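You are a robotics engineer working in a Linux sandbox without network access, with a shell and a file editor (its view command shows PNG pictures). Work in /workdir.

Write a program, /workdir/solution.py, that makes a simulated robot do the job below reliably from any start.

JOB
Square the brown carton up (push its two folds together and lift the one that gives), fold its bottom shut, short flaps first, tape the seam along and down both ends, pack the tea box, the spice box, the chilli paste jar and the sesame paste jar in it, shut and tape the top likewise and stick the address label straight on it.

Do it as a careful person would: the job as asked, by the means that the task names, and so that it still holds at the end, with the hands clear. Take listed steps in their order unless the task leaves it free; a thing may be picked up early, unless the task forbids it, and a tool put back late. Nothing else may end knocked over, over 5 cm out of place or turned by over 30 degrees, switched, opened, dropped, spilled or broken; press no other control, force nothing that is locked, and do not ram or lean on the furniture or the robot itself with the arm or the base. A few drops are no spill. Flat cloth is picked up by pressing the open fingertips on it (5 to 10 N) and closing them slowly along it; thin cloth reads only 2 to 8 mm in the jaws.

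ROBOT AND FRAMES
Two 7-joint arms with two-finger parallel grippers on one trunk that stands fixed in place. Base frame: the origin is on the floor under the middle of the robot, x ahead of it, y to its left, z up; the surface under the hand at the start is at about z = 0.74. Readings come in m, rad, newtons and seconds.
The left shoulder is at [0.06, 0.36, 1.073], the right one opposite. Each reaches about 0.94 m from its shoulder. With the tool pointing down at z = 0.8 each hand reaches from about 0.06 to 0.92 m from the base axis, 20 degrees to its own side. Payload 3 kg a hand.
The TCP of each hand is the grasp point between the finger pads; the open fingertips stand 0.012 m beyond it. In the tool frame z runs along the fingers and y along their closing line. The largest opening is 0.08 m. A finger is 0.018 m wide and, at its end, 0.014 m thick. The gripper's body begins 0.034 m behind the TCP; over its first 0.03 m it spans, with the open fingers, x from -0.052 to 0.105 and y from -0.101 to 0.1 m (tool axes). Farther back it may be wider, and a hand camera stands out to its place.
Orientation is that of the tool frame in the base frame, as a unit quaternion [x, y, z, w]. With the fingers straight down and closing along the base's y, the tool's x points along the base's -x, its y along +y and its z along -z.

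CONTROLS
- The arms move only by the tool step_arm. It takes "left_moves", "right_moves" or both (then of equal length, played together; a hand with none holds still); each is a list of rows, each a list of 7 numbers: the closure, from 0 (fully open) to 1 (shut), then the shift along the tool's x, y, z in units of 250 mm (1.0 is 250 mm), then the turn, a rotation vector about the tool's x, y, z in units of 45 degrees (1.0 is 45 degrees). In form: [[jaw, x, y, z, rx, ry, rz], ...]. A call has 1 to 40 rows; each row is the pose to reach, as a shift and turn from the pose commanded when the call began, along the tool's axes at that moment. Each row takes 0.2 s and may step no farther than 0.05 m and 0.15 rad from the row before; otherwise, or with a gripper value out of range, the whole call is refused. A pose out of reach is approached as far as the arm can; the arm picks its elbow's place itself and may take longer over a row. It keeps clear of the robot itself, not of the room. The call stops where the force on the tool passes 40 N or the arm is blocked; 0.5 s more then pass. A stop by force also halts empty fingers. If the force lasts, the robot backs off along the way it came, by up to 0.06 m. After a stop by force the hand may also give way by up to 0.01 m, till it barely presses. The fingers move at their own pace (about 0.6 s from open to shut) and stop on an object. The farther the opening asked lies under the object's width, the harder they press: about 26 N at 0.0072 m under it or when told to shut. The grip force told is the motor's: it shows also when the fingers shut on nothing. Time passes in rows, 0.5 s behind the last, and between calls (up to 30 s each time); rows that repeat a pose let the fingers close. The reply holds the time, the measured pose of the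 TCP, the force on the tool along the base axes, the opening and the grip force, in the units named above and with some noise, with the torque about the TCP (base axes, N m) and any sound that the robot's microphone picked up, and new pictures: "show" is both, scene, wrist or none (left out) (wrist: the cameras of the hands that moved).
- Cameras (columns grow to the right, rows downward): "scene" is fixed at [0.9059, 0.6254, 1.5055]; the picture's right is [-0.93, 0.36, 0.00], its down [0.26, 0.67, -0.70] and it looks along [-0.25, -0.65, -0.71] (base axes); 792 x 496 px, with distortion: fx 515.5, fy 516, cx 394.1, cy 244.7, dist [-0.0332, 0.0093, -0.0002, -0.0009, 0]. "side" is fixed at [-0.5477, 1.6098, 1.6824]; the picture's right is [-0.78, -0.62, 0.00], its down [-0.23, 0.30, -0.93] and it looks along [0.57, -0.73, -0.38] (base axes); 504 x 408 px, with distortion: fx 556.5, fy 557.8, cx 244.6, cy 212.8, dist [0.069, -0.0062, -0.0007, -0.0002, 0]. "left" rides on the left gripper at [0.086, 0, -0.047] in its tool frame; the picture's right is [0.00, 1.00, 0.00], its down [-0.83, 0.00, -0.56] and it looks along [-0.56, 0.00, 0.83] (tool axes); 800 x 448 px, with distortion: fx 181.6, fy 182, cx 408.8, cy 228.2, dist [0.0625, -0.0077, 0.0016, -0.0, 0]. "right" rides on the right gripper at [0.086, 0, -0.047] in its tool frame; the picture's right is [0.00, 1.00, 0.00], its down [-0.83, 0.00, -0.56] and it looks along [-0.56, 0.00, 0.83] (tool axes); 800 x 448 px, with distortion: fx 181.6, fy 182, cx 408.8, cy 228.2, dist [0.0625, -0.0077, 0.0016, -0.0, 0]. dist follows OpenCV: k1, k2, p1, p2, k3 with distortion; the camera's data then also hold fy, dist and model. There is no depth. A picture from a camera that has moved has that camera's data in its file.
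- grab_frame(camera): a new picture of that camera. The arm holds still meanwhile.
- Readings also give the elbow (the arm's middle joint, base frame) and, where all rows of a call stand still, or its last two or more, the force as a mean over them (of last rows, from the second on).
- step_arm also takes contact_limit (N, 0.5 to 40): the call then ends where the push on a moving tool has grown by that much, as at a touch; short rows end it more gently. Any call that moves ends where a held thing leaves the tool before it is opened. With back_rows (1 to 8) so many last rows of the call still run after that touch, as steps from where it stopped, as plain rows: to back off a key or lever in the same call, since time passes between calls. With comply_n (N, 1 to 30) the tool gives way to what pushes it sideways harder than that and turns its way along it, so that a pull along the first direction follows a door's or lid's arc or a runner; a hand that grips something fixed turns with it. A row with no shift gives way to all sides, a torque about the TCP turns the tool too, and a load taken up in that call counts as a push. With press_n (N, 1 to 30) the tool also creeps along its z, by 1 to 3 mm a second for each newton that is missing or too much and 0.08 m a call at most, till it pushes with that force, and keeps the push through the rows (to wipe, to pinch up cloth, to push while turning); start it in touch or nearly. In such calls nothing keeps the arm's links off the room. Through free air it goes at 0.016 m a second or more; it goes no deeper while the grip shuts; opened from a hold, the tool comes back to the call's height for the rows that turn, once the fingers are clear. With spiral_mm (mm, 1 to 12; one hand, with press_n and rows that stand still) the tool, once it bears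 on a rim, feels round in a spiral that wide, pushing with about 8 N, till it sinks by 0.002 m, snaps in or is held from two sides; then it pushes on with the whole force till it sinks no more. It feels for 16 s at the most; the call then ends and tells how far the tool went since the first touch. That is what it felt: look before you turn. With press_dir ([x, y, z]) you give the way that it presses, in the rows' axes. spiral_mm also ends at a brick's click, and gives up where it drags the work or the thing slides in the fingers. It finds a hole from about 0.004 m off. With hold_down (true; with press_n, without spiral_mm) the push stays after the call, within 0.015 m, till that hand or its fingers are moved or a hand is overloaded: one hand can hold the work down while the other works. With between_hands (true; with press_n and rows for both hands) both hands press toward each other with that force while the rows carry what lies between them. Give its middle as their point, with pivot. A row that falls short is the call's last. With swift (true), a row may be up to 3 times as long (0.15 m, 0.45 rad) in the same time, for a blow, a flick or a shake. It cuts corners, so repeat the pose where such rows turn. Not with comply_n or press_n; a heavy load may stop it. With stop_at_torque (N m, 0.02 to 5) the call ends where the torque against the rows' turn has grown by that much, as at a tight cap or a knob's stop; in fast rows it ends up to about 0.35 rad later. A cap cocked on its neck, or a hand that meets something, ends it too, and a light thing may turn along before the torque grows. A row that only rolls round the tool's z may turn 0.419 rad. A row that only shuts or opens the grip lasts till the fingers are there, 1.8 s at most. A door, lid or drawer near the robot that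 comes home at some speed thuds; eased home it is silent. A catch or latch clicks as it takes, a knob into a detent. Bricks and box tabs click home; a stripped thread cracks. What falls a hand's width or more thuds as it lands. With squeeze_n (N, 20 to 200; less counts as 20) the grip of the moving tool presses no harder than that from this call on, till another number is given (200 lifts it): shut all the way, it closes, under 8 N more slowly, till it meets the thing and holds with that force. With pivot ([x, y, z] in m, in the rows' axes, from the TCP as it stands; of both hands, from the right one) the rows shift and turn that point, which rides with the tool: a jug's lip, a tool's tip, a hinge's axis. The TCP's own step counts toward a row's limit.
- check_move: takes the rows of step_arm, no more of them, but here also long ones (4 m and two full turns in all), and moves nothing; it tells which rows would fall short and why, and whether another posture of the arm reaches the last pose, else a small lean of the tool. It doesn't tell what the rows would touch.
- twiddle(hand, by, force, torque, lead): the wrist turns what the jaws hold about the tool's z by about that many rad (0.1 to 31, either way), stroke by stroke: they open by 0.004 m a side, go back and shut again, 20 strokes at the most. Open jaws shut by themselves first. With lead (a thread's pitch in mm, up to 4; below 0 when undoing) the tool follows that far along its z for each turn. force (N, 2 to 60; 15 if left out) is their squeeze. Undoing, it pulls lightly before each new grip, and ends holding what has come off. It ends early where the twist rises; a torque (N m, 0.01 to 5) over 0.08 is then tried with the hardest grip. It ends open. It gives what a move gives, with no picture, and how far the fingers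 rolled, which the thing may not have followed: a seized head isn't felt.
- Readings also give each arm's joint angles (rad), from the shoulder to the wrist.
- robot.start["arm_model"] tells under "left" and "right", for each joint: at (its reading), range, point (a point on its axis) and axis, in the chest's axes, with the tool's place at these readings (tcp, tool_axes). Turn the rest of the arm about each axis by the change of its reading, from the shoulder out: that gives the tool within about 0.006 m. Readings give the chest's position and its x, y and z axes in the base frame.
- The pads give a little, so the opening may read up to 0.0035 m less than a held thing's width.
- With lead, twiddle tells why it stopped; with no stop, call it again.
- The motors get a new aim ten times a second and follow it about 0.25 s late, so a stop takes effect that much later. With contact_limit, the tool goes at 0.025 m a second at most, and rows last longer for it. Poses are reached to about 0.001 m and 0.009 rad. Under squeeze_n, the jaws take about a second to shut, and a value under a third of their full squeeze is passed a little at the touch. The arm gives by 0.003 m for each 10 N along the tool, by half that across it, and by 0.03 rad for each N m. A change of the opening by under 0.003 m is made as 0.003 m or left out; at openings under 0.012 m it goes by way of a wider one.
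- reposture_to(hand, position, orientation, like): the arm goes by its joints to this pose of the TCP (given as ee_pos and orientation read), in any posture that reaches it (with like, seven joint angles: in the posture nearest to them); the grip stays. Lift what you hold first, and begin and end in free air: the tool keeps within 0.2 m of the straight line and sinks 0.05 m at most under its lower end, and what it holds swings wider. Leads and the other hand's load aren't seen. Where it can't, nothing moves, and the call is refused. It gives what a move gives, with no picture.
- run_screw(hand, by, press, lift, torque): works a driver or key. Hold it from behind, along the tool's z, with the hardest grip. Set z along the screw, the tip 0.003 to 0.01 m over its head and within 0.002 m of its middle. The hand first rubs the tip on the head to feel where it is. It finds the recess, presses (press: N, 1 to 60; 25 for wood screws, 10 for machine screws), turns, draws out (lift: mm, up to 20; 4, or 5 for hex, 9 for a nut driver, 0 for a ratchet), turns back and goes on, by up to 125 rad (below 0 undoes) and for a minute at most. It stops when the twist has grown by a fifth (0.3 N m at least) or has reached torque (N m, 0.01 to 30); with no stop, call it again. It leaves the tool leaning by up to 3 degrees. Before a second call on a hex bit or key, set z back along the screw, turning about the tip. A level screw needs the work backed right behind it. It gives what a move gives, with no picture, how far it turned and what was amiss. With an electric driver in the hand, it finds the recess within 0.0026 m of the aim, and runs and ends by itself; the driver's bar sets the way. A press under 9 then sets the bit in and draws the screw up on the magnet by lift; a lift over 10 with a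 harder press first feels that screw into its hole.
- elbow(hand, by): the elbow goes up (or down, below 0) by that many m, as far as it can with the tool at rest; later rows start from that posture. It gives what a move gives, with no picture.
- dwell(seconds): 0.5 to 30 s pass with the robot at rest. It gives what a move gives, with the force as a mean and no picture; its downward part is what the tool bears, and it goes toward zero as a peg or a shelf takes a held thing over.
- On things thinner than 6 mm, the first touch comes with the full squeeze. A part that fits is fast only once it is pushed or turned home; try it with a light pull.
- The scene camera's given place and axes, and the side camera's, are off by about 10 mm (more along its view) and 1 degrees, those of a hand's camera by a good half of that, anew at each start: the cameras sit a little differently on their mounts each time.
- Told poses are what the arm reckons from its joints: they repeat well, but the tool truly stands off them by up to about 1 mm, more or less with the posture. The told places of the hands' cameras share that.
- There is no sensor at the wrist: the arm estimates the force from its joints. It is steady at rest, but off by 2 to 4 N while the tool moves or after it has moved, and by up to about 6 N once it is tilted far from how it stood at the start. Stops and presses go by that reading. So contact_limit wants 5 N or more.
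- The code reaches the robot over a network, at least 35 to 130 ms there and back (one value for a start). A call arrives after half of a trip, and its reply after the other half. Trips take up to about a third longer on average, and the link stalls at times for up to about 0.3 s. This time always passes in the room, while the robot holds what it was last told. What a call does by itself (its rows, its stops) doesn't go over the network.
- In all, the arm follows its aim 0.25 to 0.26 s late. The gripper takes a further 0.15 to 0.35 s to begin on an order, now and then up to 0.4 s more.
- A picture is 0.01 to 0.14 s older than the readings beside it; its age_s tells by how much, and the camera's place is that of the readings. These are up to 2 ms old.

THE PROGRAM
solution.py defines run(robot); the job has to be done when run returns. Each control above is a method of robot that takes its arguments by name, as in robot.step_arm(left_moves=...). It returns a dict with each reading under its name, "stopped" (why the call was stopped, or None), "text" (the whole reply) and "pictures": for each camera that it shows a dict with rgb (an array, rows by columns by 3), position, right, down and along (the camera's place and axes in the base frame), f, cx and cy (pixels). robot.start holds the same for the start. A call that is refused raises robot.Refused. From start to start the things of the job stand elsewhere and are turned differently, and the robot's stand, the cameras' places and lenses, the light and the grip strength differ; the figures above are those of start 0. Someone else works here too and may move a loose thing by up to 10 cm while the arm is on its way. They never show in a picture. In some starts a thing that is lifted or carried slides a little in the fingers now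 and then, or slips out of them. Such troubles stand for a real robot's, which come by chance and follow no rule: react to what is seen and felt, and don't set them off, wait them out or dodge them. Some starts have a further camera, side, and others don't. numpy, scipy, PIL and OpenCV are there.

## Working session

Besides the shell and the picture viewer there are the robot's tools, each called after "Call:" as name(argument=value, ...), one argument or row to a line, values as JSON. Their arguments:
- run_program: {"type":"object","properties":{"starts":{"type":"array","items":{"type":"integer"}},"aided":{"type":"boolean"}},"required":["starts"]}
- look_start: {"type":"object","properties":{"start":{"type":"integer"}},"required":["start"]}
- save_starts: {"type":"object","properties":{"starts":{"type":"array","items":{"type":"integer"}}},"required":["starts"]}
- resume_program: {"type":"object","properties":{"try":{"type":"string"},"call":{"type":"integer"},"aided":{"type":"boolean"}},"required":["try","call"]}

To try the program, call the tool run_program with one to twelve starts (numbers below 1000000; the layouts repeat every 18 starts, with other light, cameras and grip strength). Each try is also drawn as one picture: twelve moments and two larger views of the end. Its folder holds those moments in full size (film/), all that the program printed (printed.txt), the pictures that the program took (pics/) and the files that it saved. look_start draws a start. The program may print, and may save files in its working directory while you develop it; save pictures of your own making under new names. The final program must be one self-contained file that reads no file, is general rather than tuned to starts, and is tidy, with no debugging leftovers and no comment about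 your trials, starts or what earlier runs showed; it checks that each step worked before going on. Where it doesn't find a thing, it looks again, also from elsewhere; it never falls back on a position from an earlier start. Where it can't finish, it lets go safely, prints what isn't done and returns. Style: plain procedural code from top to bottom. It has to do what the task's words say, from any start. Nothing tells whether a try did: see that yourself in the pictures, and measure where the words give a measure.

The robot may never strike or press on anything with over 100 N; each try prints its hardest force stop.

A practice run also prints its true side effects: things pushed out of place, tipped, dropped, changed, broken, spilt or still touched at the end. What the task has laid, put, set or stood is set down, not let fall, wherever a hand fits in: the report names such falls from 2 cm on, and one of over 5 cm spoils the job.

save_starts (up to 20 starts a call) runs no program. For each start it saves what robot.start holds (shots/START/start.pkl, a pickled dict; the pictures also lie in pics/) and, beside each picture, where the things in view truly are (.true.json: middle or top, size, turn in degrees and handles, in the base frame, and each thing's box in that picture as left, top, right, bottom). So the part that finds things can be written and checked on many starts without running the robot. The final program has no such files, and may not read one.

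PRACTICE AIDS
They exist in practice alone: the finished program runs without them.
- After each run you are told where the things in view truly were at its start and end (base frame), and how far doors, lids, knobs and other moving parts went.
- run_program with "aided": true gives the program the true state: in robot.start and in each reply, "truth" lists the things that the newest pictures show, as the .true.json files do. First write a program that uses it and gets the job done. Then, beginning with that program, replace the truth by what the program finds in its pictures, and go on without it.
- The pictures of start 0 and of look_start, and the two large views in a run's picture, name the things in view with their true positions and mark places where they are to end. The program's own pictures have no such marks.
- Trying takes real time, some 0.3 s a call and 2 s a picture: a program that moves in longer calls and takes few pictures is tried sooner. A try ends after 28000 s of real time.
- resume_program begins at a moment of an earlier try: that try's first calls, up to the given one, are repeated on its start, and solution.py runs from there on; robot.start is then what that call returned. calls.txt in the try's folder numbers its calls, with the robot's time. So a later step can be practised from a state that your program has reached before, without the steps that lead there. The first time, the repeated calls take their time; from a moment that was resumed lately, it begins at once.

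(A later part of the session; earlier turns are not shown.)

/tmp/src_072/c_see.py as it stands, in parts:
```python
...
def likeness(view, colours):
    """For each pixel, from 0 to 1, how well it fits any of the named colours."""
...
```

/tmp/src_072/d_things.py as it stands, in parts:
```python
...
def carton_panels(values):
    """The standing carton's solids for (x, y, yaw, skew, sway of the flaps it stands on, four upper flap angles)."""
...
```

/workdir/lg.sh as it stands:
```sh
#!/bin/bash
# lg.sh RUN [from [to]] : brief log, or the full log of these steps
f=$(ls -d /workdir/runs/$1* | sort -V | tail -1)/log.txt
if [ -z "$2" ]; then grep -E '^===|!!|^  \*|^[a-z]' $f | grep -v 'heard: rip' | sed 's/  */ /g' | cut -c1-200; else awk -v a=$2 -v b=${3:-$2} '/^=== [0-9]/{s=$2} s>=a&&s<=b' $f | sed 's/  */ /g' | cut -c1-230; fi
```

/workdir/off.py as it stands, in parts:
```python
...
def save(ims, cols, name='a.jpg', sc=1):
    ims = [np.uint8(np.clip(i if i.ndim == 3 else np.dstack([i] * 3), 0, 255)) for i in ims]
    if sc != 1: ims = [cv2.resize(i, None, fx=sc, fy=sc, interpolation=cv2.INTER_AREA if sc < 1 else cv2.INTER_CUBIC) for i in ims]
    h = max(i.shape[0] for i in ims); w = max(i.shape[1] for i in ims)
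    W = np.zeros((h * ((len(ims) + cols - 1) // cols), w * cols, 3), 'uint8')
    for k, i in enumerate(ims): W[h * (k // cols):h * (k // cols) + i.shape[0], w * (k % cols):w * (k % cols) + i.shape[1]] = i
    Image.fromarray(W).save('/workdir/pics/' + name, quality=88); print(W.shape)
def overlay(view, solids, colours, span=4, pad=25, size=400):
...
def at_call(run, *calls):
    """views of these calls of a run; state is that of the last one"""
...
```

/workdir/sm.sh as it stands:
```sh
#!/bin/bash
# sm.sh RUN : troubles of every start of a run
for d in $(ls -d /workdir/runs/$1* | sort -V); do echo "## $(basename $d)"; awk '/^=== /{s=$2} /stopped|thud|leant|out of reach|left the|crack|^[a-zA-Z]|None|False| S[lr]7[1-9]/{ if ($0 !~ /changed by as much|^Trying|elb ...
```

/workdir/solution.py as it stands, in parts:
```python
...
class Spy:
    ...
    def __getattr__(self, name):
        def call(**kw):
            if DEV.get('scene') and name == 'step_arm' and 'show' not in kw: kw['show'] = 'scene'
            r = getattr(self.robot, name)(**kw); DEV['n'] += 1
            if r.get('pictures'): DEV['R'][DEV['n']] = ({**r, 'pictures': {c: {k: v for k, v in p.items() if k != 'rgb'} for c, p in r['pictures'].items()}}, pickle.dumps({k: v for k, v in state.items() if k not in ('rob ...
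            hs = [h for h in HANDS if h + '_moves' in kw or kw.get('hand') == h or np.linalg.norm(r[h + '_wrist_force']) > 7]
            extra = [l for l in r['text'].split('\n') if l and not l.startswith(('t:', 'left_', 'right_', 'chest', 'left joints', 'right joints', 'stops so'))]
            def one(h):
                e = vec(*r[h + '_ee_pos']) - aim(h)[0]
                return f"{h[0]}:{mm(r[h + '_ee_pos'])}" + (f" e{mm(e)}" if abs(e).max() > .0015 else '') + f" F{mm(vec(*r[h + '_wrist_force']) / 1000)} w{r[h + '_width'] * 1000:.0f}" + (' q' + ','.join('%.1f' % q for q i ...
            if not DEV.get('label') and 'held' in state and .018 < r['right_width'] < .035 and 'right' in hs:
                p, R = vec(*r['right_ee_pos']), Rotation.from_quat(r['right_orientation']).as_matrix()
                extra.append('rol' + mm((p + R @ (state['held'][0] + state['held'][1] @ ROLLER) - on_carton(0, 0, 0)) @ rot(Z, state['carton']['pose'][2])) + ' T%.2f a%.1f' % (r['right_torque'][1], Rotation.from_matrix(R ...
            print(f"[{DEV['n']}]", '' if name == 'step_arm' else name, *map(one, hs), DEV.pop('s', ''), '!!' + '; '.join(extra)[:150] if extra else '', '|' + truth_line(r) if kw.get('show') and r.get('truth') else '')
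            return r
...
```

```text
truly, at the start (base frame, m): brown carton middle [0.626, -0.036, 0.742], turned -112.0 degrees; tea box middle [0.746, 0.101, 0.777], turned -85.0 degrees; brown carton inside top [0.585, -0.02, 0.818], turned -112.0 degrees; spice box middle [0.699, 0.339, 0.775], turned 161.0 degrees; chilli paste jar middle [0.704, 0.268, 0.777], turned 176.0 degrees; sesame paste jar middle [0.796, 0.208, 0.773], turned -28.0 degrees; address label middle [0.8, -0.31, 0.815], turned -90.0 degrees; brown carton back bottom flap middle [0.488, -0.142, 0.751], turned to 0.0 degrees (shut 90.0, open 0.0); brown carton back wall middle [0.57, -0.175, 0.751], turned to 178.0 degrees (shut 90.0, open 0.0); brown carton right bottom flap middle [0.48, -0.171, 0.744], turned to -0.0 degrees (shut 90.0, open 0.0); brown carton front bottom flap middle [0.544, -0.003, 0.742], turned to 0.0 degrees (shut 90.0, open 0.0); brown carton left bottom flap middle [0.559, 0.024, 0.748], turned to 0.0 degrees (shut 90.0, open 0.0); brown carton back top flap middle [0.653, -0.208, 0.751], turned to 0.0 degrees (shut 90.0, open 0.0); brown carton left wall middle [0.638, -0.008, 0.748], turned to 2.0 degrees (shut 90.0, open 0.0); brown carton front top flap middle [0.709, -0.069, 0.742], turned to 0.0 degrees (shut 90.0, open 0.0); brown carton left top flap middle [0.716, -0.04, 0.748], turned to 0.0 degrees (shut 90.0, open 0.0)
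truly, at the end (base frame, m): brown carton middle [0.545, 0.032, 0.866], turned -10.0 degrees; tea box middle [0.58, 0.736, 0.777], turned -90.0 degrees; brown carton inside top [0.559, 0.107, 0.911], turned -10.0 degrees; spice box middle [0.58, 0.626, 0.771], turned 28.0 degrees; chilli paste jar middle [0.48, 0.735, 0.777], turned 178.0 degrees; sesame paste jar middle [0.48, 0.628, 0.773], turned -29.0 degrees; address label middle [0.8, -0.31, 0.815], turned -90.0 degrees; brown carton back bottom flap middle [0.572, 0.144, 0.917], turned to 90.2 degrees (shut 90.0, open 0.0); brown carton back wall middle [0.579, 0.182, 0.866], turned to 92.5 degrees (shut 90.0, open 0.0); brown carton left bottom flap middle [0.494, 0.118, 0.913], turned to 89.9 degrees (shut 90.0, open 0.0); brown carton right bottom flap middle [0.63, 0.096, 0.913], turned to 89.9 degrees (shut 90.0, open 0.0); brown carton left wall middle [0.457, 0.126, 0.866], turned to 87.5 degrees (shut 90.0, open 0.0); brown carton front bottom flap middle [0.552, 0.069, 0.917], turned to 90.2 degrees (shut 90.0, open 0.0); red tape gun middle [0.635, -0.447, 0.769], turned 5.0 degrees; brown carton back top flap middle [0.579, 0.181, 0.778], turned to 1.2 degrees (shut 90.0, open 0.0); brown carton right wall middle [0.667, 0.087, 0.866], turned to 87.5 degrees (shut 90.0, open 0.0)
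truly, parts that move: brown carton back bottom flap turns from 90 (shut) to 0 (open) degrees: 0 at the start, 0 to 90.3 on the way, 90.2 at the end; brown carton back wall turns from 90 (shut) to 0 (open) degrees: 178 at the start, 45 to 178 on the way, 92.5 at the end; brown carton right bottom flap turns from 90 (shut) to 0 (open) degrees: -0 at the start, -0 to 113.4 on the way, 89.9 at the end; brown carton front bottom flap turns from 90 (shut) to 0 (open) degrees: 0 at the start, 0 to 90.4 on the way, 90.2 at the end; brown carton left bottom flap turns from 90 (shut) to 0 (open) degrees: 0 at the start, 0 to 110.9 on the way, 89.9 at the end; brown carton back top flap turns from 90 (shut) to 0 (open) degrees: 0 at the start, -0.4 to 3.8 on the way, 1.2 at the end; brown carton left wall turns from 90 (shut) to 0 (open) degrees: 2 at the start, 2 to 135 on the way, 87.5 at the end; brown carton front top flap turns from 90 (shut) to 0 (open) degrees: 0 at the start, -1.7 to 4 on the way, -0.8 at the end

start 34: the program ran to its end; ended at 311 s after 114 calls; force stops 0; side effects: none; picture: runs/072_start34/film.png
truly, at the start (base frame, m): brown carton middle [0.588, -0.111, 0.742], turned -84.0 degrees; tea box middle [0.584, 0.057, 0.777], turned 99.0 degrees; brown carton inside top [0.544, -0.116, 0.819], turned -84.0 degrees; spice box middle [0.471, 0.188, 0.775], turned 24.0 degrees; chilli paste jar middle [0.676, 0.174, 0.777], turned 82.0 degrees; sesame paste jar middle [0.791, 0.091, 0.773], turned 139.0 degrees; address label middle [0.878, -0.414, 0.815], turned -122.0 degrees; brown carton back bottom flap middle [0.515, -0.27, 0.751], turned to 0.0 degrees (shut 90.0, open 0.0); brown carton back wall middle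 [0.603, -0.261, 0.751], turned to 178.0 degrees (shut 90.0, open 0.0); brown carton front bottom flap middle [0.5, -0.12, 0.742], turned to 0.0 degrees (shut 90.0, open 0.0); brown carton left bottom flap middle [0.501, -0.09, 0.748], turned to 0.0 degrees (shut 90.0, open 0.0); brown carton left wall middle [0.585, -0.081, 0.748], turned to 2.0 degrees (shut 90.0, open 0.0); brown carton back top flap middle [0.692, -0.252, 0.751], turned to 0.0 degrees (shut 90.0, open 0.0); brown carton front top flap middle [0.677, -0.103, 0.742], turned to 0.0 degrees (shut 90.0, open 0.0); red tape gun middle [0.633, -0.437, 0.769], turned 22.0 degrees; brown carton left top flap middle [0.67, -0.073, 0.748], turned to 0.0 degrees (shut 90.0, open 0.0)
truly, at the end (base frame, m): brown carton middle [0.626, 0.274, 0.866], turned 84.0 degrees; tea box middle [0.58, 0.685, 0.777], turned 90.0 degrees; brown carton inside top [0.549, 0.282, 0.911], turned 84.0 degrees; spice box middle [0.48, 0.686, 0.775], turned 90.0 degrees; chilli paste jar middle [0.581, 0.58, 0.777], turned 84.0 degrees; sesame paste jar middle [0.481, 0.579, 0.773], turned 135.0 degrees; address label middle [0.878, -0.414, 0.815], turned -122.0 degrees; brown carton back bottom flap middle [0.502, 0.293, 0.943], turned to 48.0 degrees (shut 90.0, open 0.0); brown carton front bottom flap middle [0.596, 0.277, 0.941], turned to 52.3 degrees (shut 90.0, open 0.0); brown carton right bottom flap middle [0.556, 0.354, 0.914], turned to 88.5 degrees (shut 90.0, open 0.0); brown carton left bottom flap middle [0.543, 0.217, 0.914], turned to 88.6 degrees (shut 90.0, open 0.0); brown carton right wall middle [0.561, 0.391, 0.866], turned to 87.9 degrees (shut 90.0, open 0.0); brown carton back wall middle [0.474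, 0.296, 0.866], turned to 92.1 degrees (shut 90.0, open 0.0); brown carton left wall middle [0.538, 0.179, 0.866], turned to 87.9 degrees (shut 90.0, open 0.0); brown carton right top flap middle [0.562, 0.391, 0.782], turned to -0.0 degrees (shut 90.0, open 0.0); brown carton back top flap middle [0.474, 0.296, 0.778], turned to 0.4 degrees (shut 90.0, open 0.0)
truly, parts that move: brown carton back bottom flap turns from 90 (shut) to 0 (open) degrees: 0 at the start, 0 to 90.3 on the way, 48 at the end; brown carton back wall turns from 90 (shut) to 0 (open) degrees: 178 at the start, 45 to 178 on the way, 92.1 at the end; brown carton front bottom flap turns from 90 (shut) to 0 (open) degrees: 0 at the start, 0 to 90.4 on the way, 52.3 at the end; brown carton left bottom flap turns from 90 (shut) to 0 (open) degrees: 0 at the start, 0 to 108.3 on the way, 88.6 at the end; brown carton left wall turns from 90 (shut) to 0 (open) degrees: 2 at the start, 2 to 135 on the way, 87.9 at the end; brown carton back top flap turns from 90 (shut) to 0 (open) degrees: 0 at the start, -0.1 to 0.6 on the way, 0.4 at the end; brown carton front top flap turns from 90 (shut) to 0 (open) degrees: 0 at the start, 0 to 2.5 on the way, 0.6 at the end; brown carton left top flap turns from 90 (shut) to 0 (open) degrees: 0 at the start, 0 to 0 on the way, 0 at the end

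start 35: the program ran to its end; ended at 837 s after 326 calls; force stops 0; side effects: none; picture: runs/072_start35/film.png
truly, at the start (base frame, m): brown carton middle [0.711, 0.014, 0.742], turned -113.0 degrees; tea box middle [0.743, 0.357, 0.777], turned -82.0 degrees; brown carton inside top [0.67, 0.032, 0.818], turned -113.0 degrees; spice box middle [0.54, 0.298, 0.775], turned 98.0 degrees; chilli paste jar middle [0.704, 0.253, 0.777], turned 12.0 degrees; sesame paste jar middle [0.866, 0.17, 0.773], turned 90.0 degrees; address label middle [0.9, -0.26, 0.815], turned -90.0 degrees; brown carton back wall middle [0.652, -0.124, 0.751], turned to 178.0 degrees (shut 90.0, open 0.0); brown carton back top flap middle [0.734, -0.159, 0.751], turned to 0.0 degrees (shut 90.0, open 0.0); brown carton back bottom flap middle [0.57, -0.089, 0.751], turned to 0.0 degrees (shut 90.0, open 0.0); brown carton right bottom flap middle [0.562, -0.118, 0.744], turned to -0.0 degrees (shut 90.0, open 0.0); brown carton front top flap middle [0.793, -0.021, 0.742], turned to 0.0 degrees (shut 90.0, open 0.0); brown carton left wall middle [0.723, 0.042, 0.748], turned to 2.0 degrees (shut 90.0, open 0.0); red tape gun middle [0.729, -0.398, 0.769], turned 5.0 degrees; brown carton left top flap middle [0.801, 0.008, 0.748], turned to 0.0 degrees (shut 90.0, open 0.0); brown carton front bottom flap middle [0.629, 0.049, 0.742], turned to 0.0 degrees (shut 90.0, open 0.0)
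truly, at the end (base frame, m): brown carton middle [0.601, -0.046, 0.792], turned 179.0 degrees; tea box middle [0.558, 0.067, 0.785], turned -91.0 degrees; brown carton inside top [0.602, 0.031, 0.748], turned 179.0 degrees; spice box middle [0.641, 0.064, 0.782], turned 89.0 degrees; chilli paste jar middle [0.643, -0.009, 0.784], turned 3.0 degrees; sesame paste jar middle [0.556, -0.007, 0.78], turned 52.0 degrees; address label middle [0.598, 0.064, 0.845], turned -91.0 degrees; brown carton back top flap middle [0.597, 0.07, 0.843], turned to 90.2 degrees (shut 90.0, open 0.0); red tape gun middle [0.743, -0.399, 0.769], turned 5.0 degrees; brown carton back wall middle [0.597, 0.108, 0.792], turned to 92.6 degrees (shut 90.0, open 0.0); brown carton right top flap middle [0.531, 0.034, 0.839], turned to 89.9 degrees (shut 90.0, open 0.0); brown carton left top flap middle [0.668, 0.028, 0.839], turned to 89.9 degrees (shut 90.0, open 0.0); brown carton front top flap middle [0.602, -0.008, 0.843], turned to 90.2 degrees (shut 90.0, open 0.0)
truly, parts that move: brown carton back wall turns from 90 (shut) to 0 (open) degrees: 178 at the start, 45 to 178 on the way, 92.6 at the end; brown carton back top flap turns from 90 (shut) to 0 (open) degrees: 0 at the start, -100.4 to 90.3 on the way, 90.2 at the end; brown carton back bottom flap turns from 90 (shut) to 0 (open) degrees: 0 at the start, 0 to 90.3 on the way, 90 at the end; brown carton right bottom flap turns from 90 (shut) to 0 (open) degrees: -0 at the start, -0 to 109.2 on the way, 89.7 at the end; brown carton front top flap turns from 90 (shut) to 0 (open) degrees: 0 at the start, -100.8 to 90.3 on the way, 90.2 at the end; brown carton left wall turns from 90 (shut) to 0 (open) degrees: 2 at the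 start, 2 to 135 on the way, 87.4 at the end; brown carton left top flap turns from 90 (shut) to 0 (open) degrees: 0 at the start, -101.4 to 102.5 on the way, 89.9 at the end; brown carton front bottom flap turns from 90 (shut) to 0 (open) degrees: 0 at the start, 0 to 90.4 on the way, 90 at the end
```

```bash
cd /workdir && ./sm.sh 072 150 30 | grep -v "gun in hand\|: slid"
```

```text
## 072_start24
1: * good chilli paste jar None (11 28) true 385,108,777 y53 t0 
1: [45] l:572,196,867 e-0,0,-27 F-1,-1,0 w33 !!stopped in row 4 (left hand): the held thing left the tool; the commanded pose is now the measured one 
8: [102] elbow r:573,-456,870 F-2,-0,-1 w48 !!right hand out of reach, approached as far as the arm can: row 1 
8: [135] elbow r:479,-197,848 e1,-0,-2 F1,1,-3 w22 !!right hand out of reach, approached as far as the arm can: row 1; rol75,-255,-119 T0.43 a-0.2 
8: tape444446677777777555557777787777
9: failed check_flaps:1030 < turn_over:1203 < go:1816 RuntimeError: the right flap stands at 77 degrees
10: [175] r:549,18,932 e1,0,33 F-0,-0,3 w40 !!stopped in row 3 (right hand): the force on the tool passed its limit at 40 N (the readings are from aft
10: failed move:136 < turn_carton:1123 < <lambda>:1717 < go:1816 RuntimeError: stopped in row 3 (right hand): the force on the tool passed its limit a
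10: [182] r:545,24,931 e3,6,32 F0,-1,4 w40 !!stopped in row 3 (right hand): the force on the tool passed its limit at 49 N (the readings are from afte
10: failed move:136 < turn_carton:1123 < <lambda>:1717 < go:1816 RuntimeError: stopped in row 3 (right hand): the force on the tool passed its limit a
10: [189] r:547,28,931 e3,6,32 F-1,1,4 w40 !!stopped in row 3 (right hand): the force on the tool passed its limit at 48 N (the readings are from afte
10: failed move:136 < turn_carton:1123 < <lambda>:1717 < go:1816 RuntimeError: stopped in row 3 (right hand): the force on the tool passed its limit a
10: Could not turn the carton crosswise: stopped in row 3 (right hand): the force on the tool passed its limit at 48 N (the readings are from after th
## 072_start25
8: [92] elbow r:577,-423,870 F1,0,0 w48 !!right hand out of reach, approached as far as the arm can: row 1 
8: [125] elbow r:421,-199,849 e3,-2,-1 F0,-1,-4 w22 !!right hand out of reach, approached as far as the arm can: row 1; rol21,-257,-118 T0.16 a-0.1 
8: tape334347787878777666657778878777
18: [258] elbow r:584,-422,868 F0,1,-1 w48 !!right hand out of reach, approached as far as the arm can: row 1 
18: [290] elbow r:420,-198,847 e1,-2,-2 F0,-1,-4 w22 !!right hand out of reach, approached as far as the arm can: row 1; rol23,-262,-45 T0.26 a-0.3 
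18: tape445557878877777656678777777777
19: label lies [-1.3 -0.2 0.3] 0.76
19: label stuck [-1.5 0.6 0.4] 0.93
19: The carton is packed, taped and labelled.
## 072_start26
8: [96] elbow r:635,-515,869 F-0,1,-1 w48 !!right hand out of reach, approached as far as the arm can: row 1 
8: [99] r:596,-395,848 e-1,-198,-0 F0,1,-1 w0 !!stopped in row 8 (right hand): the held thing left the tool; the commanded pose is now the measured on
8: [106] elbow r:577,-475,869 F-0,0,-0 w48 !!right hand out of reach, approached as far as the arm can: row 1 
8: [109] r:596,-370,848 e-1,-173,-0 F1,0,-1 w0 !!stopped in row 7 (right hand): the held thing left the tool; the commanded pose is now the measured o
8: [116] elbow r:569,-435,869 F0,0,-0 w48 !!right hand out of reach, approached as far as the arm can: row 1 
8: [152] elbow r:594,-199,850 e3,-2,-0 F1,-0,-6 w22 !!right hand out of reach, approached as far as the arm can: row 1; rol183,-250,-117 T0.55 a-0.2 
8: tape333346555666665000317767777776
8: failed tape_seam:1574 < go:1816 RuntimeError: the tape has gaps
8: [172] elbow r:647,-515,870 F-2,-0,-1 w48 !!right hand out of reach, approached as far as the arm can: row 1 
8: [204] elbow r:591,-196,848 e1,1,-3 F0,-1,-4 w22 !!right hand out of reach, approached as far as the arm can: row 1; rol179,-254,-121 T0.41 a0.0 
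8: tape333345555666666119917777777766
18: [336] elbow r:655,-514,870 F-1,1,-0 w48 !!right hand out of reach, approached as far as the arm can: row 1 
18: failed press_seam:1503 < roll_tape:1527 < tape_seam:1570 < go:1816 RuntimeError: the roller does not meet the seam
18: [355] elbow r:597,-197,849 F-1,0,-4 w27 !!right hand out of reach, approached as far as the arm can: row 1; rol180,-257,-45 T0.15 a0.1 
18: [364] elbow r:730,-515,905 F-1,-0,-0 w0 !!right hand out of reach, approached as far as the arm can: row 1 
18: [371] elbow r:632,-514,868 F-1,0,-0 w48 !!right hand out of reach, approached as far as the arm can: row 1 
18: [376] elbow r:596,-197,848 F0,-1,-5 w22 !!right hand out of reach, approached as far as the arm can: row 1; rol181,-257,-45 T0.28 a-0.1 
18: [377] r:596,-354,848 e1,188,-1 F-1,0,-1 w0 !!stopped in row 4 (right hand): the held thing left the tool; the commanded pose is now the measured o
18: [385] elbow r:581,-292,869 F0,0,0 w48 !!right hand out of reach, approached as far as the arm can: row 1 
18: [390] elbow r:596,-197,848 F0,-0,-5 w22 !!right hand out of reach, approached as far as the arm can: row 1; rol180,-257,-46 T0.19 a0.3 
18: [404] elbow r:657,-515,870 F0,1,0 w48 !!right hand out of reach, approached as far as the arm can: row 1 
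18: failed press_seam:1503 < roll_tape:1527 < tape_seam:1570 < go:1816 RuntimeError: the roller does not meet the seam
18: [423] elbow r:598,-197,849 F0,0,-5 w27 !!right hand out of reach, approached as far as the arm can: row 1; rol181,-257,-45 T0.20 a0.0 
18: [432] elbow r:733,-514,905 F0,-0,0 w0 !!right hand out of reach, approached as far as the arm can: row 1 
## 072_start27
1: [23] l:591,611,895 e24,-198,1 F0,-1,0 w8 !!heard: thud; stopped in row 10 (left hand): the held thing left the tool; the commanded pose is now the 
8: [99] elbow r:674,-338,869 F2,1,1 w48 !!right hand out of reach, approached as far as the arm can: row 1 
8: [133] elbow r:596,-198,850 e3,-1,-1 F0,1,-2 w22 !!right hand out of reach, approached as far as the arm can: row 1; rol183,-252,-117 T0.38 a-0.5 
8: tape333347877777777999997777878777
14: [184] l:669,702,880 e1,-0,-23 F2,-2,0 w30 !!stopped in row 4 (left hand): the held thing left the tool; the commanded pose is now the measured one
14: [233] l:569,808,875 e1,-0,-28 F2,-1,0 w16 !!stopped in row 4 (left hand): the held thing left the tool; the commanded pose is now the measured one
18: [278] elbow r:682,-340,870 F-1,0,1 w48 !!right hand out of reach, approached as far as the arm can: row 1 
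18: [311] elbow r:592,-197,851 F0,1,-3 w22 !!right hand out of reach, approached as far as the arm can: row 1; rol180,-257,-44 T0.59 a-0.1 
18: tape433347788777787911197777777777
19: label lies [-0.7 1. 0.2] 0.79
19: label stuck [-0. 1.3 0.1] 0.92
19: The carton is packed, taped and labelled.
## 072_start28
8: [92] elbow r:571,-422,869 F1,-0,-0 w48 !!right hand out of reach, approached as far as the arm can: row 1 
8: [94] r:571,-433,770 F0,-1,0 w22 !!the right forearm leant on something, up to 7 N; rol176,-419,-148 T-0.01 a-0.2 
8: [95] r:577,-197,849 F-1,-2,-3 w22 !!the right forearm leant on something, up to 12 N; rol175,-252,-117 T0.31 a-0.1 
8: [125] elbow r:573,-199,848 e3,-2,-2 F-0,-1,-3 w22 !!right hand out of reach, approached as far as the arm can: row 1; rol178,-256,-117 T0.42 a-0.6 
8: [127] r:567,-436,787 e3,0,7 F-1,-2,-2 w22 !!the right forearm leant on something, up to 14 N; stopped in row 6 (right hand): the arm was blocked; t
8: failed carry_gun:1374 < return_gun:1420 < tape_seam:1571 < go:1816 RuntimeError: stopped in row 6 (right hand): the arm was blocked; the commanded 
8: [128] l:583,242,1060 F-0,-0,-0 w80 !!the right forearm leant on something, up to 6 N 
8: [129] r:571,-199,849 e1,-2,-0 F-0,-1,-3 w22 !!the right forearm leant on something, up to 6 N; rol176,-256,-118 T0.26 a-0.1 
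8: [130] elbow r:571,-199,849 e1,-2,-0 F-0,-1,-3 w22 !!right hand out of reach, approached as far as the arm can: row 1; rol176,-256,-118 T0.27 a-0.2 
8: [144] elbow r:575,-423,868 F1,-1,1 w48 !!right hand out of reach, approached as far as the arm can: row 1 
8: [177] elbow r:572,-197,846 e2,0,-2 F-0,-1,-3 w22 !!right hand out of reach, approached as far as the arm can: row 1; rol178,-257,-119 T0.43 a-0.3 
8: [179] r:570,-433,786 e2,1,6 F1,-3,-3 w22 !!the right forearm leant on something, up to 14 N; stopped in row 6 (right hand): the arm was blocked; th
8: failed carry_gun:1374 < return_gun:1420 < tape_seam:1571 < go:1816 RuntimeError: stopped in row 6 (right hand): the arm was blocked; the commanded 
8: [180] l:582,247,1060 F0,2,1 w80 !!the right forearm leant on something, up to 16 N 
8: [181] r:571,-199,849 e1,-2,0 F-0,-3,-3 w22 !!the right forearm leant on something, up to 15 N; rol176,-259,-118 T0.35 a0.1 
8: [182] elbow r:570,-198,848 F-0,-2,-3 w22 !!right hand out of reach, approached as far as the arm can: row 1; rol176,-259,-118 T0.19 a0.1 
8: [196] elbow r:579,-422,869 F1,-0,1 w48 !!right hand out of reach, approached as far as the arm can: row 1 
8: [229] elbow r:572,-197,847 F-0,-0,-3 w22 !!right hand out of reach, approached as far as the arm can: row 1; rol176,-261,-119 T0.45 a-0.2 
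8: [231] r:573,-432,783 e-0,0,3 F0,1,-2 w22 !!the right forearm leant on something, up to 18 N; stopped in row 6 (right hand): the arm was blocked; th
8: failed carry_gun:1374 < return_gun:1420 < tape_seam:1571 < go:1816 RuntimeError: stopped in row 6 (right hand): the arm was blocked; the commanded 
8: Could not tape the bottom: stopped in row 6 (right hand): the arm was blocked; the commanded pose is now the measured one. 
8: [232] l:582,247,1060 F-1,3,-1 w80 !!the right forearm leant on something, up to 18 N 
8: [233] r:571,-198,850 F0,-2,-3 w22 !!the right forearm leant on something, up to 14 N; rol176,-259,-116 T0.40 a-0.2 
8: [234] elbow r:572,-198,849 F0,-1,-4 w22 !!right hand out of reach, approached as far as the arm can: row 1; rol176,-260,-118 T0.51 a0.3 
## 072_start29
8: [91] elbow r:835,-443,870 F2,1,-2 w48 !!right hand out of reach, approached as far as the arm can: row 1 
8: [136] elbow r:628,-197,847 e2,0,-1 F-0,1,-4 w22 !!right hand out of reach, approached as far as the arm can: row 1; rol186,-241,-117 T0.10 a-0.5 
8: tape334347767777600000000000000000
8: failed tape_seam:1574 < go:1816 RuntimeError: the tape has gaps
8: [164] elbow r:838,-443,870 F1,2,-2 w48 !!right hand out of reach, approached as far as the arm can: row 1 
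8: [199] elbow r:628,-198,849 e2,-1,0 F1,2,-4 w22 !!right hand out of reach, approached as far as the arm can: row 1; rol192,-247,-117 T0.35 a-0.2 
8: tape333346777778877111117777777777
18: [331] elbow r:841,-444,869 F0,2,-1 w48 !!right hand out of reach, approached as far as the arm can: row 1 
18: [363] elbow r:628,-196,847 F0,2,-4 w22 !!right hand out of reach, approached as far as the arm can: row 1; rol189,-246,-46 T0.31 a-0.1 
18: tape334446777777777191117777777777
19: label lies [-0.4 1.8 -0.3] 0.78
19: [390] r:557,60,913 e27,223,-108 F2,1,1 w12 !!right hand out of reach, approached as far as the arm can: row 1 (row 1: the arm would meet the other
19: failed move:136 < press_label:1659 < stick_label:1668 < go:1816 RuntimeError: a pose was out of reach
19: [392] r:558,60,1007 e0,0,-53 F-0,0,-1 w16 !!right hand out of reach, approached as far as the arm can: row 8 (row 8: the arm would meet the other 
19: * label None (2 3 1 1 3) true 639,65,845 y-94 t0 
19: * label None (24 13 14 20 16) true 639,65,845 y-94 t0 
19: * label None (29 4 15 6 17) true 639,65,845 y-94 t0 
19: * label None (9 5 19 6 23) true 639,65,845 y-94 t0 
19: failed seek:836 < pick_label:1600 < stick_label:1666 < go:1816 RuntimeError: the label is not to be found
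19: * label None (2 6 4 1 1) true 639,65,845 y-94 t0 
19: * label None (22 5 23 18 16) true 639,65,845 y-94 t0 
19: * label None (27 5 13 10 15) true 639,65,845 y-94 t0 
19: * label None (23 16 17 19 17) true 639,65,845 y-94 t0 
19: failed seek:836 < pick_label:1600 < stick_label:1666 < go:1816 RuntimeError: the label is not to be found
## 072_start30
8: [92] elbow r:517,-517,869 F-2,1,0 w48 !!right hand out of reach, approached as far as the arm can: row 1 
8: [125] elbow r:504,-198,849 F-2,0,-5 w22 !!right hand out of reach, approached as far as the arm can: row 1; rol101,-258,-117 T0.12 a-0.3 
8: tape444447677778777567667777777777
18: [256] elbow r:519,-517,868 F-2,0,-2 w48 !!right hand out of reach, approached as far as the arm can: row 1 
18: [288] elbow r:503,-198,847 F-2,1,-4 w22 !!right hand out of reach, approached as far as the arm can: row 1; rol105,-263,-46 T0.02 a0.0 
18: tape555556677777777666667777777776
19: label lies [-1.9 -0.9 0. ] 0.9
19: label stuck [-1.3 -0.4 0.4] 0.92
19: The carton is packed, taped and labelled.
## 072_start31
1: [12] l:505,191,880 e-0,0,-14 F-1,-1,-0 w23 !!stopped in row 5 (left hand): the held thing left the tool; the commanded pose is now the measured one
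1: failed choose_grasp:822 < pick_good:867 < clear_goods:887 < go:1816 RuntimeError: the sesame paste jar is out of reach
1: failed choose_grasp:822 < <lambda>:885 < clear_goods:885 < go:1816 RuntimeError: the sesame paste jar is out of reach
1: failed choose_grasp:822 < <lambda>:885 < clear_goods:885 < go:1816 RuntimeError: the sesame paste jar is out of reach
1: Could not stand the goods aside: the sesame paste jar is out of reach. 
## 072_start32
8: [92] elbow r:656,-438,869 F1,-1,-2 w48 !!right hand out of reach, approached as far as the arm can: row 1 
8: [127] elbow r:593,-197,846 F-1,-0,-6 w22 !!right hand out of reach, approached as far as the arm can: row 1; rol181,-249,-119 T0.34 a-0.1 
8: tape333346666777777911997777777777
18: [258] elbow r:659,-439,869 F1,-2,-2 w48 !!right hand out of reach, approached as far as the arm can: row 1 
18: [291] elbow r:594,-197,847 F-0,-1,-6 w22 !!right hand out of reach, approached as far as the arm can: row 1; rol183,-255,-44 T0.25 a-0.2 
18: tape334445666667676191117777777777
19: label lies [-2.3 1.3 0.1] 0.78
19: [325] reposture_to r:581,-118,1048 e1,-1,5 F0,-0,-2 w80 !!the right forearm leant on something, up to 23 N; stopped (right hand): the arm was bloc
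19: [326] l:582,178,1041 e-18,146,95 F1,1,1 w80 r:580,-119,1049 e-1,99,1 F-0,-0,-1 w80 !!the right forearm leant on something, up to 77 N; hardest pre
19: failed move:136 < look:285 < stick_label:1671 < go:1816 RuntimeError: stopped in row 2 (right hand): the arm was blocked; the commanded pose is no
19: [330] reposture_to r:583,-130,1075 e3,-12,15 F0,-0,-1 w80 !!the right forearm leant on something, up to 35 N; hardest press of base, trunk or arm 
19: * label None (3 1 1 0 3) true 600,66,845 y-91 t0 
19: * label None (9 9 0 22 16) true 600,66,845 y-91 t0 
19: * label None (0 10 12 7 13) true 600,66,845 y-91 t0 
19: * label None (0 3 2 8 8) true 600,66,845 y-91 t0 
19: failed seek:836 < pick_label:1600 < stick_label:1666 < go:1816 RuntimeError: the label is not to be found
19: * label None (0 0 1 1 1) true 600,66,845 y-91 t0 
19: * label None (6 1 9 6 0) true 600,66,845 y-91 t0 
19: * label None (1 6 16 4 14) true 600,66,845 y-91 t0 
19: * label None (8 8 17 6 8) true 600,66,845 y-91 t0 
19: failed seek:836 < pick_label:1600 < stick_label:1666 < go:1816 RuntimeError: the label is not to be found
19: Could not stick the label on: the label is not to be found. 
## 072_start33
1: [33] l:654,448,894 e74,-183,-0 F-0,0,-0 w1 !!heard: thud; stopped in row 4 (left hand): the held thing left the tool; the commanded pose is now the
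4: * carton False 560,90 y0.0 sk0.0 0/0/0/0 (59 1) true 560,91,911 y-90 t 90 b:0/0/0/-0 t:././0/0
4: * carton False 560,90 y0.0 sk0.0 0/0/0/0 (55 0) true 560,91,911 y-90 t 90 b:0/0/0/-0 t:././0/0
5: * carton False 558,89 y0.2 sk-0.0 62/62/-2/3 (55 1) true 561,92,911 y-90 t 89 b:0/0/60/62 t:././0/0
8: [102] elbow r:588,-448,870 F-0,-1,1 w48 !!right hand out of reach, approached as far as the arm can: row 1 
8: [135] elbow r:503,-198,848 e2,-1,-1 F-1,-0,-3 w22 !!right hand out of reach, approached as far as the arm can: row 1; rol110,-255,-119 T0.16 a-0.1 
8: tape434446666677677988797777877777
9: * carton False 560,90 y-10.0 sk2.2 0/0/0/0 (59 0) true 561,90,748 y170 t 88 b:90/90/./. t:0/1/0/-0
9: failed check_flaps:1030 < turn_over:1203 < go:1816 RuntimeError: the right flap stands at 54 degrees
10: [176] r:549,21,931 e3,5,32 F-1,-1,4 w40 !!stopped in row 3 (right hand): the force on the tool passed its limit at 48 N (the readings are from aft
10: failed move:136 < turn_carton:1123 < <lambda>:1717 < go:1816 RuntimeError: stopped in row 3 (right hand): the force on the tool passed its limit a
10: [183] r:546,28,932 e3,6,34 F0,-3,5 w40 !!stopped in row 3 (right hand): the force on the tool passed its limit at 49 N (the readings are from afte
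10: failed move:136 < turn_carton:1123 < <lambda>:1717 < go:1816 RuntimeError: stopped in row 3 (right hand): the force on the tool passed its limit a
10: [190] r:546,34,932 e3,6,33 F-0,-2,4 w40 !!stopped in row 3 (right hand): the force on the tool passed its limit at 55 N (the readings are from aft
10: failed move:136 < turn_carton:1123 < <lambda>:1717 < go:1816 RuntimeError: stopped in row 3 (right hand): the force on the tool passed its limit a
10: Could not turn the carton crosswise: stopped in row 3 (right hand): the force on the tool passed its limit at 55 N (the readings are from after th
## 072_start34
8: [92] elbow r:600,-457,869 F0,0,-1 w48 !!right hand out of reach, approached as far as the arm can: row 1 
8: [96] r:621,-137,1026 e-141,-165,-26 F-0,1,-2 w0 !!stopped in row 14 (right hand): the held thing left the tool; the commanded pose is now the measu
8: failed move:136 < inspect_gun:1466 < tape_seam:1569 < go:1816 RuntimeError: stopped in row 14 (right hand): the held thing left the tool; the comma
8: * carton False 581,28 y-0.0 sk2.4 48/55/79/80 (4 0) true 549,282,911 y84 t 88 b:52/48/89/88 t:1/./0/.
8: * carton False 581,28 y-0.0 sk2.4 48/55/79/80 (18 -6) true 549,282,911 y84 t 88 b:52/48/89/88 t:./0/0/.
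8: * carton False 581,28 y-0.0 sk2.4 48/55/79/80 (46 0) true 549,282,911 y84 t 88 b:52/48/89/88 t:././0/.
8: * carton False 581,28 y-0.0 sk2.4 48/55/79/80 (5 -0) true 549,282,911 y84 t 88 b:52/48/89/88 t:1/./0/.
8: * carton False 581,28 y-0.0 sk2.4 48/55/79/80 (18 -6) true 549,282,911 y84 t 88 b:52/48/89/88 t:./0/0/.
8: * carton False 581,28 y-0.0 sk2.4 48/55/79/80 (22 -4) true 549,282,911 y84 t 88 b:52/48/89/88 t:././0/.
8: Could not tape the bottom: the carton is not to be seen as it should be. 
## 072_start35
8: [93] elbow r:687,-397,870 F-1,-1,-1 w48 !!right hand out of reach, approached as far as the arm can: row 1 
8: [124] elbow r:592,-198,851 e2,-1,0 F1,0,-6 w22 !!right hand out of reach, approached as far as the arm can: row 1; rol181,-252,-116 T0.41 a-0.3 
8: tape333337777887877999917777877777
18: [255] elbow r:698,-397,869 F-0,-0,-1 w48 !!right hand out of reach, approached as far as the arm can: row 1 
18: [287] elbow r:592,-197,850 F1,-1,-4 w22 !!right hand out of reach, approached as far as the arm can: row 1; rol183,-257,-45 T0.52 a-0.1 
18: tape333347777777777118917777777777
19: label lies [-1.1 0.3 -0. ] 0.78
19: label stuck [-1.4 1.3 0.1] 0.93
19: The carton is packed, taped and labelled.
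```

```bash
cd /workdir && sed -i 's#/changed by as much|^Trying/#/changed by as much|^Trying|elbow .*out of reach|^gun in hand|^slid/#' sm.sh && sed -i "s/'!!' + '; '.join(extra)\[:150\] if extra else ''/'!!' + '; '.join(extra)[:150] if extra and not (name == 'elbow' and 'leant' not in r['text']) else ''/" dev/devtail.py && ./lg.sh 072_start32 19 | sed 's/ |C.*//' | head -24 | cut -c1-230; ./lg.sh 072_start29 19 | sed 's/ |C.*//' | sed -n 10,20p | cut -c1-230;  ./lg.sh 072_start28 8 | sed 's/ |C.*//' | sed -n 1,10p | cut -c1-200; ./lg.sh 072_start28 8 | grep -E '^\[12[4-7]\]' | cut -c1-200
```

```text
=== 19 stick the label on t=744.7
[306] r:864,-342,910 F1,-1,-1 w80
 * label 926,-340 1.6 (26 16 91 63 24) true 926,-340,815 y-88 t0 
[307] r:845,-324,924 F1,-2,-1 w32 
[308] r:872,-324,822 F1,-3,0 w32 
[309] r:875,-324,841 e2,-0,2 F5,-2,2 w0 
[310] r:880,-323,903 F1,-2,-1 w0 
[311] r:858,-324,1023 F1,-3,-1 w0 
[312] l:704,231,1016 F1,1,1 w80 r:591,83,980 F1,-2,-0 w0 
[313] r:561,84,892 F1,-1,-1 w0 
[314] l:690,63,935 F1,1,1 w80
label lies [-2.3 1.3 0.1] 0.78
[315] l:643,64,885 F1,-0,3 w17 
[316] l:643,64,860 e0,0,2 F-2,1,6 w0 
[317] r:561,84,892 F1,-2,0 w12 
[318] r:521,85,902 F1,-2,-1 w12 
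[319] r:491,-164,1021 F1,-2,-1 w12 q1.8,-0.4,-1.1,2.5,-1.2,1.2,-0.0 el148,-435,1378 
[320] l:610,87,860 F-0,-2,2 w0 
[321] l:554,73,866 F1,0,0 w0 
[322] l:554,88,866 F-1,0,0 w0 
[323] l:554,88,956 F0,2,1 w0 r:492,-165,1022 F1,-1,-1 w12 q1.8,-0.4,-1.1,2.5,-1.2,1.2,-0.0 el147,-434,1379 
[324] l:581,183,1043 F-1,-1,-0 w80 r:581,-117,1043 F0,0,-2 w80 q2.2,-0.8,-1.5,2.0,-0.7,1.1,-0.7 el254,-504,1293
[325] reposture_to r:581,-118,1048 e1,-1,5 F0,-0,-2 w80 q2.1,-0.8,-1.5,2.0,-0.7,1.1,-0.7 el251,-506,1294 !!the right forearm leant on something, up to 23 N; stopped (right hand): the arm was blocked (forearm on something outside);
 * carton True 600,33 y-1.3 sk-2.3 80/82/82/83 (85 -0) true 604,33,748 y179 t C602,-44,792 y179 t90 L600,66,845 y-91.0 t0 z845,845
[384] r:601,85,891 F1,1,0 w0 
[385] l:729,58,935 F1,1,1 w80
label lies [-0.4 1.8 -0.3] 0.78
[386] l:682,60,885 F-3,-0,2 w40 
[387] l:683,60,860 e1,-1,2 F-0,-1,5 w0 
[388] r:601,84,891 F0,1,-0 w12 
[389] r:562,87,901 F1,1,1 w12 
[390] r:557,60,913 e27,223,-108 F2,1,1 w12 !!right hand out of reach, approached as far as the arm can: row 1 (row 1: the arm would meet the other arm; short by 0.01 m and 0.0 rad) 
failed move:136 < press_label:1659 < stick_label:1668 < go:1816 RuntimeError: a pose was out of reach
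Trying again to stick the label on: a pose was out of reach.
[391] l:682,61,1059 F-1,-0,-1 w10 Sl706 
=== 8 tape the bottom t=238.8
[90] r:539,-423,910 F0,-1,1 w80
 * gun 603,-402 21.8 1.0 (90 61 91) true 603,-403,769 y22 t0 
[91] r:571,-423,870 F0,-1,0 w48 
[92] elbow r:571,-422,869 F1,-0,-0 w48 !!right hand out of reach, approached as far as the arm can: row 1 
[93] r:571,-433,770 F-0,-2,1 w48 q-0.4,0.5,0.3,2.4,0.4,-0.0,-0.9 el276,-428,1308 
[94] r:571,-433,770 F0,-1,0 w22 q-0.4,0.5,0.3,2.4,0.4,-0.0,-0.9 el276,-428,1308 !!the right forearm leant on something, up to 7 N; rol176,-419,-148 T-0.01 a-0.2 
[95] r:577,-197,849 F-1,-2,-3 w22 !!the right forearm leant on something, up to 12 N; rol175,-252,-117 T0.31 a-0.1 
[96] r:763,21,1052 F1,-0,-6 w22 !!rol141,-1,-48 T0.08 a-0.1 
[97] l:665,224,1068 F0,-0,2 w80
[124] r:573,-198,848 e3,-2,-1 F-1,-1,-4 w22 !!rol178,-256,-118 T0.41 a-0.4 
[125] elbow r:573,-199,848 e3,-2,-2 F-0,-1,-3 w22 !!right hand out of reach, approached as far as the arm can: row 1; rol178,-256,-117 T0.42 a-0.6 
[126] r:582,-433,849 e3,-1,-1 F0,-2,-3 w22 !!rol188,-420,-116 T0.32 a-0.6 
[127] r:567,-436,787 e3,0,7 F-1,-2,-2 w22 q-0.5,0.5,0.4,2.4,0.8,-0.0,-1.3 el265,-428,1318 !!the right forearm leant on something, up to 14 N; stopped in row 6 (right hand): the arm was blocked; the co
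```

```bash
cd /workdir && cat off.py; ./lg.sh 072_start24 9 | sed 's/ |C.*//' | sed -n 9,14p | cut -c1-150; ./lg.sh 072_start33 9 | sed 's/ |C.*//' | sed -n 9,16p | cut -c1-150
```

```text
import glob, json, pickle, time, sys, os
from PIL import Image
for f in sorted(glob.glob('/workdir/src/[a-g]_*.py')): exec(compile(open(f).read(), f, 'exec'))
np.set_printoptions(precision=4, suppress=True, linewidth=200)
def pic(path):
    c = json.load(open(path.replace('.png', '.json'))); c['rgb'] = np.array(Image.open(path).convert('RGB')); return c
def survey_views(s):
    d = f'/workdir/runs/026_start{s}'
    out = pickle.load(open(d + '/o.pkl', 'rb'))
    state['mount'] = {h: np.zeros(6) for h in HANDS}
    views = []; T = {}
    for f, (tr, poses) in zip(sorted(glob.glob(d + '/pics/*_left.png')), out):
        r = {'pictures': {h: pic(f.replace('left', h)) for h in HANDS}}
        for h in HANDS: r.update({h + '_ee_pos': poses[h][0], h + '_orientation': Rotation.from_matrix(poses[h][1]).as_quat(), h + '_width': .08})
        state['reply'] = r; views += take_views(HANDS)
        T.update({t['name']: t for t in tr})
    return views, T
STARTS = [18, 19, 20, 21, 25, 27, 28, 30, 31, 32, 33, 35]
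def save(ims, cols, name='a.jpg', sc=1):
    ims = [np.uint8(np.clip(i if i.ndim == 3 else np.dstack([i] * 3), 0, 255)) for i in ims]
    if sc != 1: ims = [cv2.resize(i, None, fx=sc, fy=sc, interpolation=cv2.INTER_AREA if sc < 1 else cv2.INTER_CUBIC) for i in ims]
    h = max(i.shape[0] for i in ims); w = max(i.shape[1] for i in ims)
    W = np.zeros((h * ((len(ims) + cols - 1) // cols), w * cols, 3), 'uint8')
    for k, i in enumerate(ims): W[h * (k // cols):h * (k // cols) + i.shape[0], w * (k % cols):w * (k % cols) + i.shape[1]] = i
    Image.fromarray(W).save('/workdir/pics/' + name, quality=88); print(W.shape)
def overlay(view, solids, colours, span=4, pad=25, size=400):
    e, n = find_outline(view, solids, colours, span)
    p = project(view, np.vstack(solids)); lo = np.clip(p.min(0) - pad, 0, [790, 440]).astype(int); hi = np.clip(p.max(0) + pad, lo + 8, [800, 448]).astype(int)
    k = size / max(hi - lo)
    im = cv2.resize(np.uint8(255 * (view['rgb'][lo[1]:hi[1], lo[0]:hi[0]] / 255) ** .75 * (.6 + .4 * view['clear'][lo[1]:hi[1], lo[0]:hi[0], None])), None, fx=k, fy=k, interpolation=cv2.INTER_CUBIC)
    f = lambda q: np.int32((q - lo + .5) * k)
    for s in solids: cv2.polylines(im, [cv2.convexHull(f(project(view, s)))], True, (0, 255, 255), 1)
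    for q in e[:, 5:]: cv2.circle(im, tuple(map(int, f(q))), 2, (255, 0, 255), -1)
    return im
def ready(s):
    views, T = survey_views(s); state['mount'] = pickle.load(open('/workdir/mounts.pkl', 'rb'))[s]; views = views[2:]
    for v in views: update_view(v)
    balance(views)
    from truth import truth
    return views, {**truth(s % 18), **T}
def tp(t, dy=0): return vec(*t['centre'][:2], t['yaw'] + dy)
def abv(v, p):
    c = sample(v, v['rgb'], np.array([[p]]))[0, 0]; i = c / state['grey'][v['hand']] + .04
    return '%d,%d,%d=%.2f %.2f %.1f' % (*c, np.log(i[0] / i[1]), np.log(i[1] / i[2]), i.max())
def at_call(run, *calls):
    """views of these calls of a run; state is that of the last one"""
    d = sorted(glob.glob(f'/workdir/runs/{run}*'))[-1]; R = pickle.load(open(d + '/replies.pkl', 'rb')); views = []
    for n in calls:
        r, s = R[n]; state.update(pickle.loads(s)); hands = [h for h in HANDS if h in r['pictures']]
        for h in hands:
            k = [m for m in sorted(R) if h in R[m][0]['pictures']]; fs = sorted(glob.glob(f'{d}/pics/*_{h}.png'), key=lambda f: int(os.path.basename(f).split('_')[0]))[-len(k):]
            r['pictures'][h]['rgb'] = np.array(Image.open(fs[k.index(n)]).convert('RGB'))
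        state['reply'] = r; views += take_views(hands)
    return views
def true(name): return next((t for t in state['reply'].get('truth', []) if t['name'] == name), None)
[156] reposture_to l:583,272,1034 e0,50,30 F-0,-0,-0 w64 
[157] reposture_to r:537,-90,1034 e-0,-50,31 F-2,1,-1 w64 
[158] l:540,241,1042 F-0,-1,-1 w80 r:540,-59,1042 F0,0,1 w80
 * carton True 560,91 y-9.9 sk-1.9 1/77/-0/0 (75 0) true 563,90,748 y170 t 88 b:90/90/./. t:1/1/0/-0
failed check_flaps:1030 < turn_over:1203 < go:1816 RuntimeError: the right flap stands at 77 degrees
Trying again to turn the carton over: the right flap stands at 77 degrees.
[156] reposture_to l:583,271,1034 e-0,50,31 F1,0,1 w64 
[157] reposture_to r:536,-91,1034 e-0,-50,30 F-2,-1,-0 w64 
[158] l:540,240,1043 F2,1,2 w80 r:540,-60,1042 F-0,-1,-0 w80
 * carton False 560,90 y-10.0 sk2.2 0/0/0/0 (59 0) true 561,90,748 y170 t 88 b:90/90/./. t:0/1/0/-0
[159] l:490,240,1092 F1,1,1 w80 r:490,-60,1093 F0,-0,1 w80
 * carton True 556,90 y-10.1 sk-1.9 2/54/-1/11 (70 0) true 561,90,748 y170 t 88 b:90/././90 t:0/1/0/-0
failed check_flaps:1030 < turn_over:1203 < go:1816 RuntimeError: the right flap stands at 54 degrees
Trying again to turn the carton over: the right flap stands at 54 degrees.
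```

```bash
cd /workdir && python3 - <<'E'
exec(open('off.py').read())
ims=[]
for run in ('072_start24','072_start33'):
    vs=at_call(run,158)
    for v in vs:
        sol=carton_panels((.561,.09,-10,-2,0,0,0,0,0))
        ims.append(overlay(v,sol,'brown orange',size=330))
        w=dict(v); w['rgb']=np.dstack([255*likeness(v,'brown orange')]*3); ims.append(overlay(w,sol,'brown orange',size=330))
save(ims,4)
E
```

```text
(582, 1320, 3)
```

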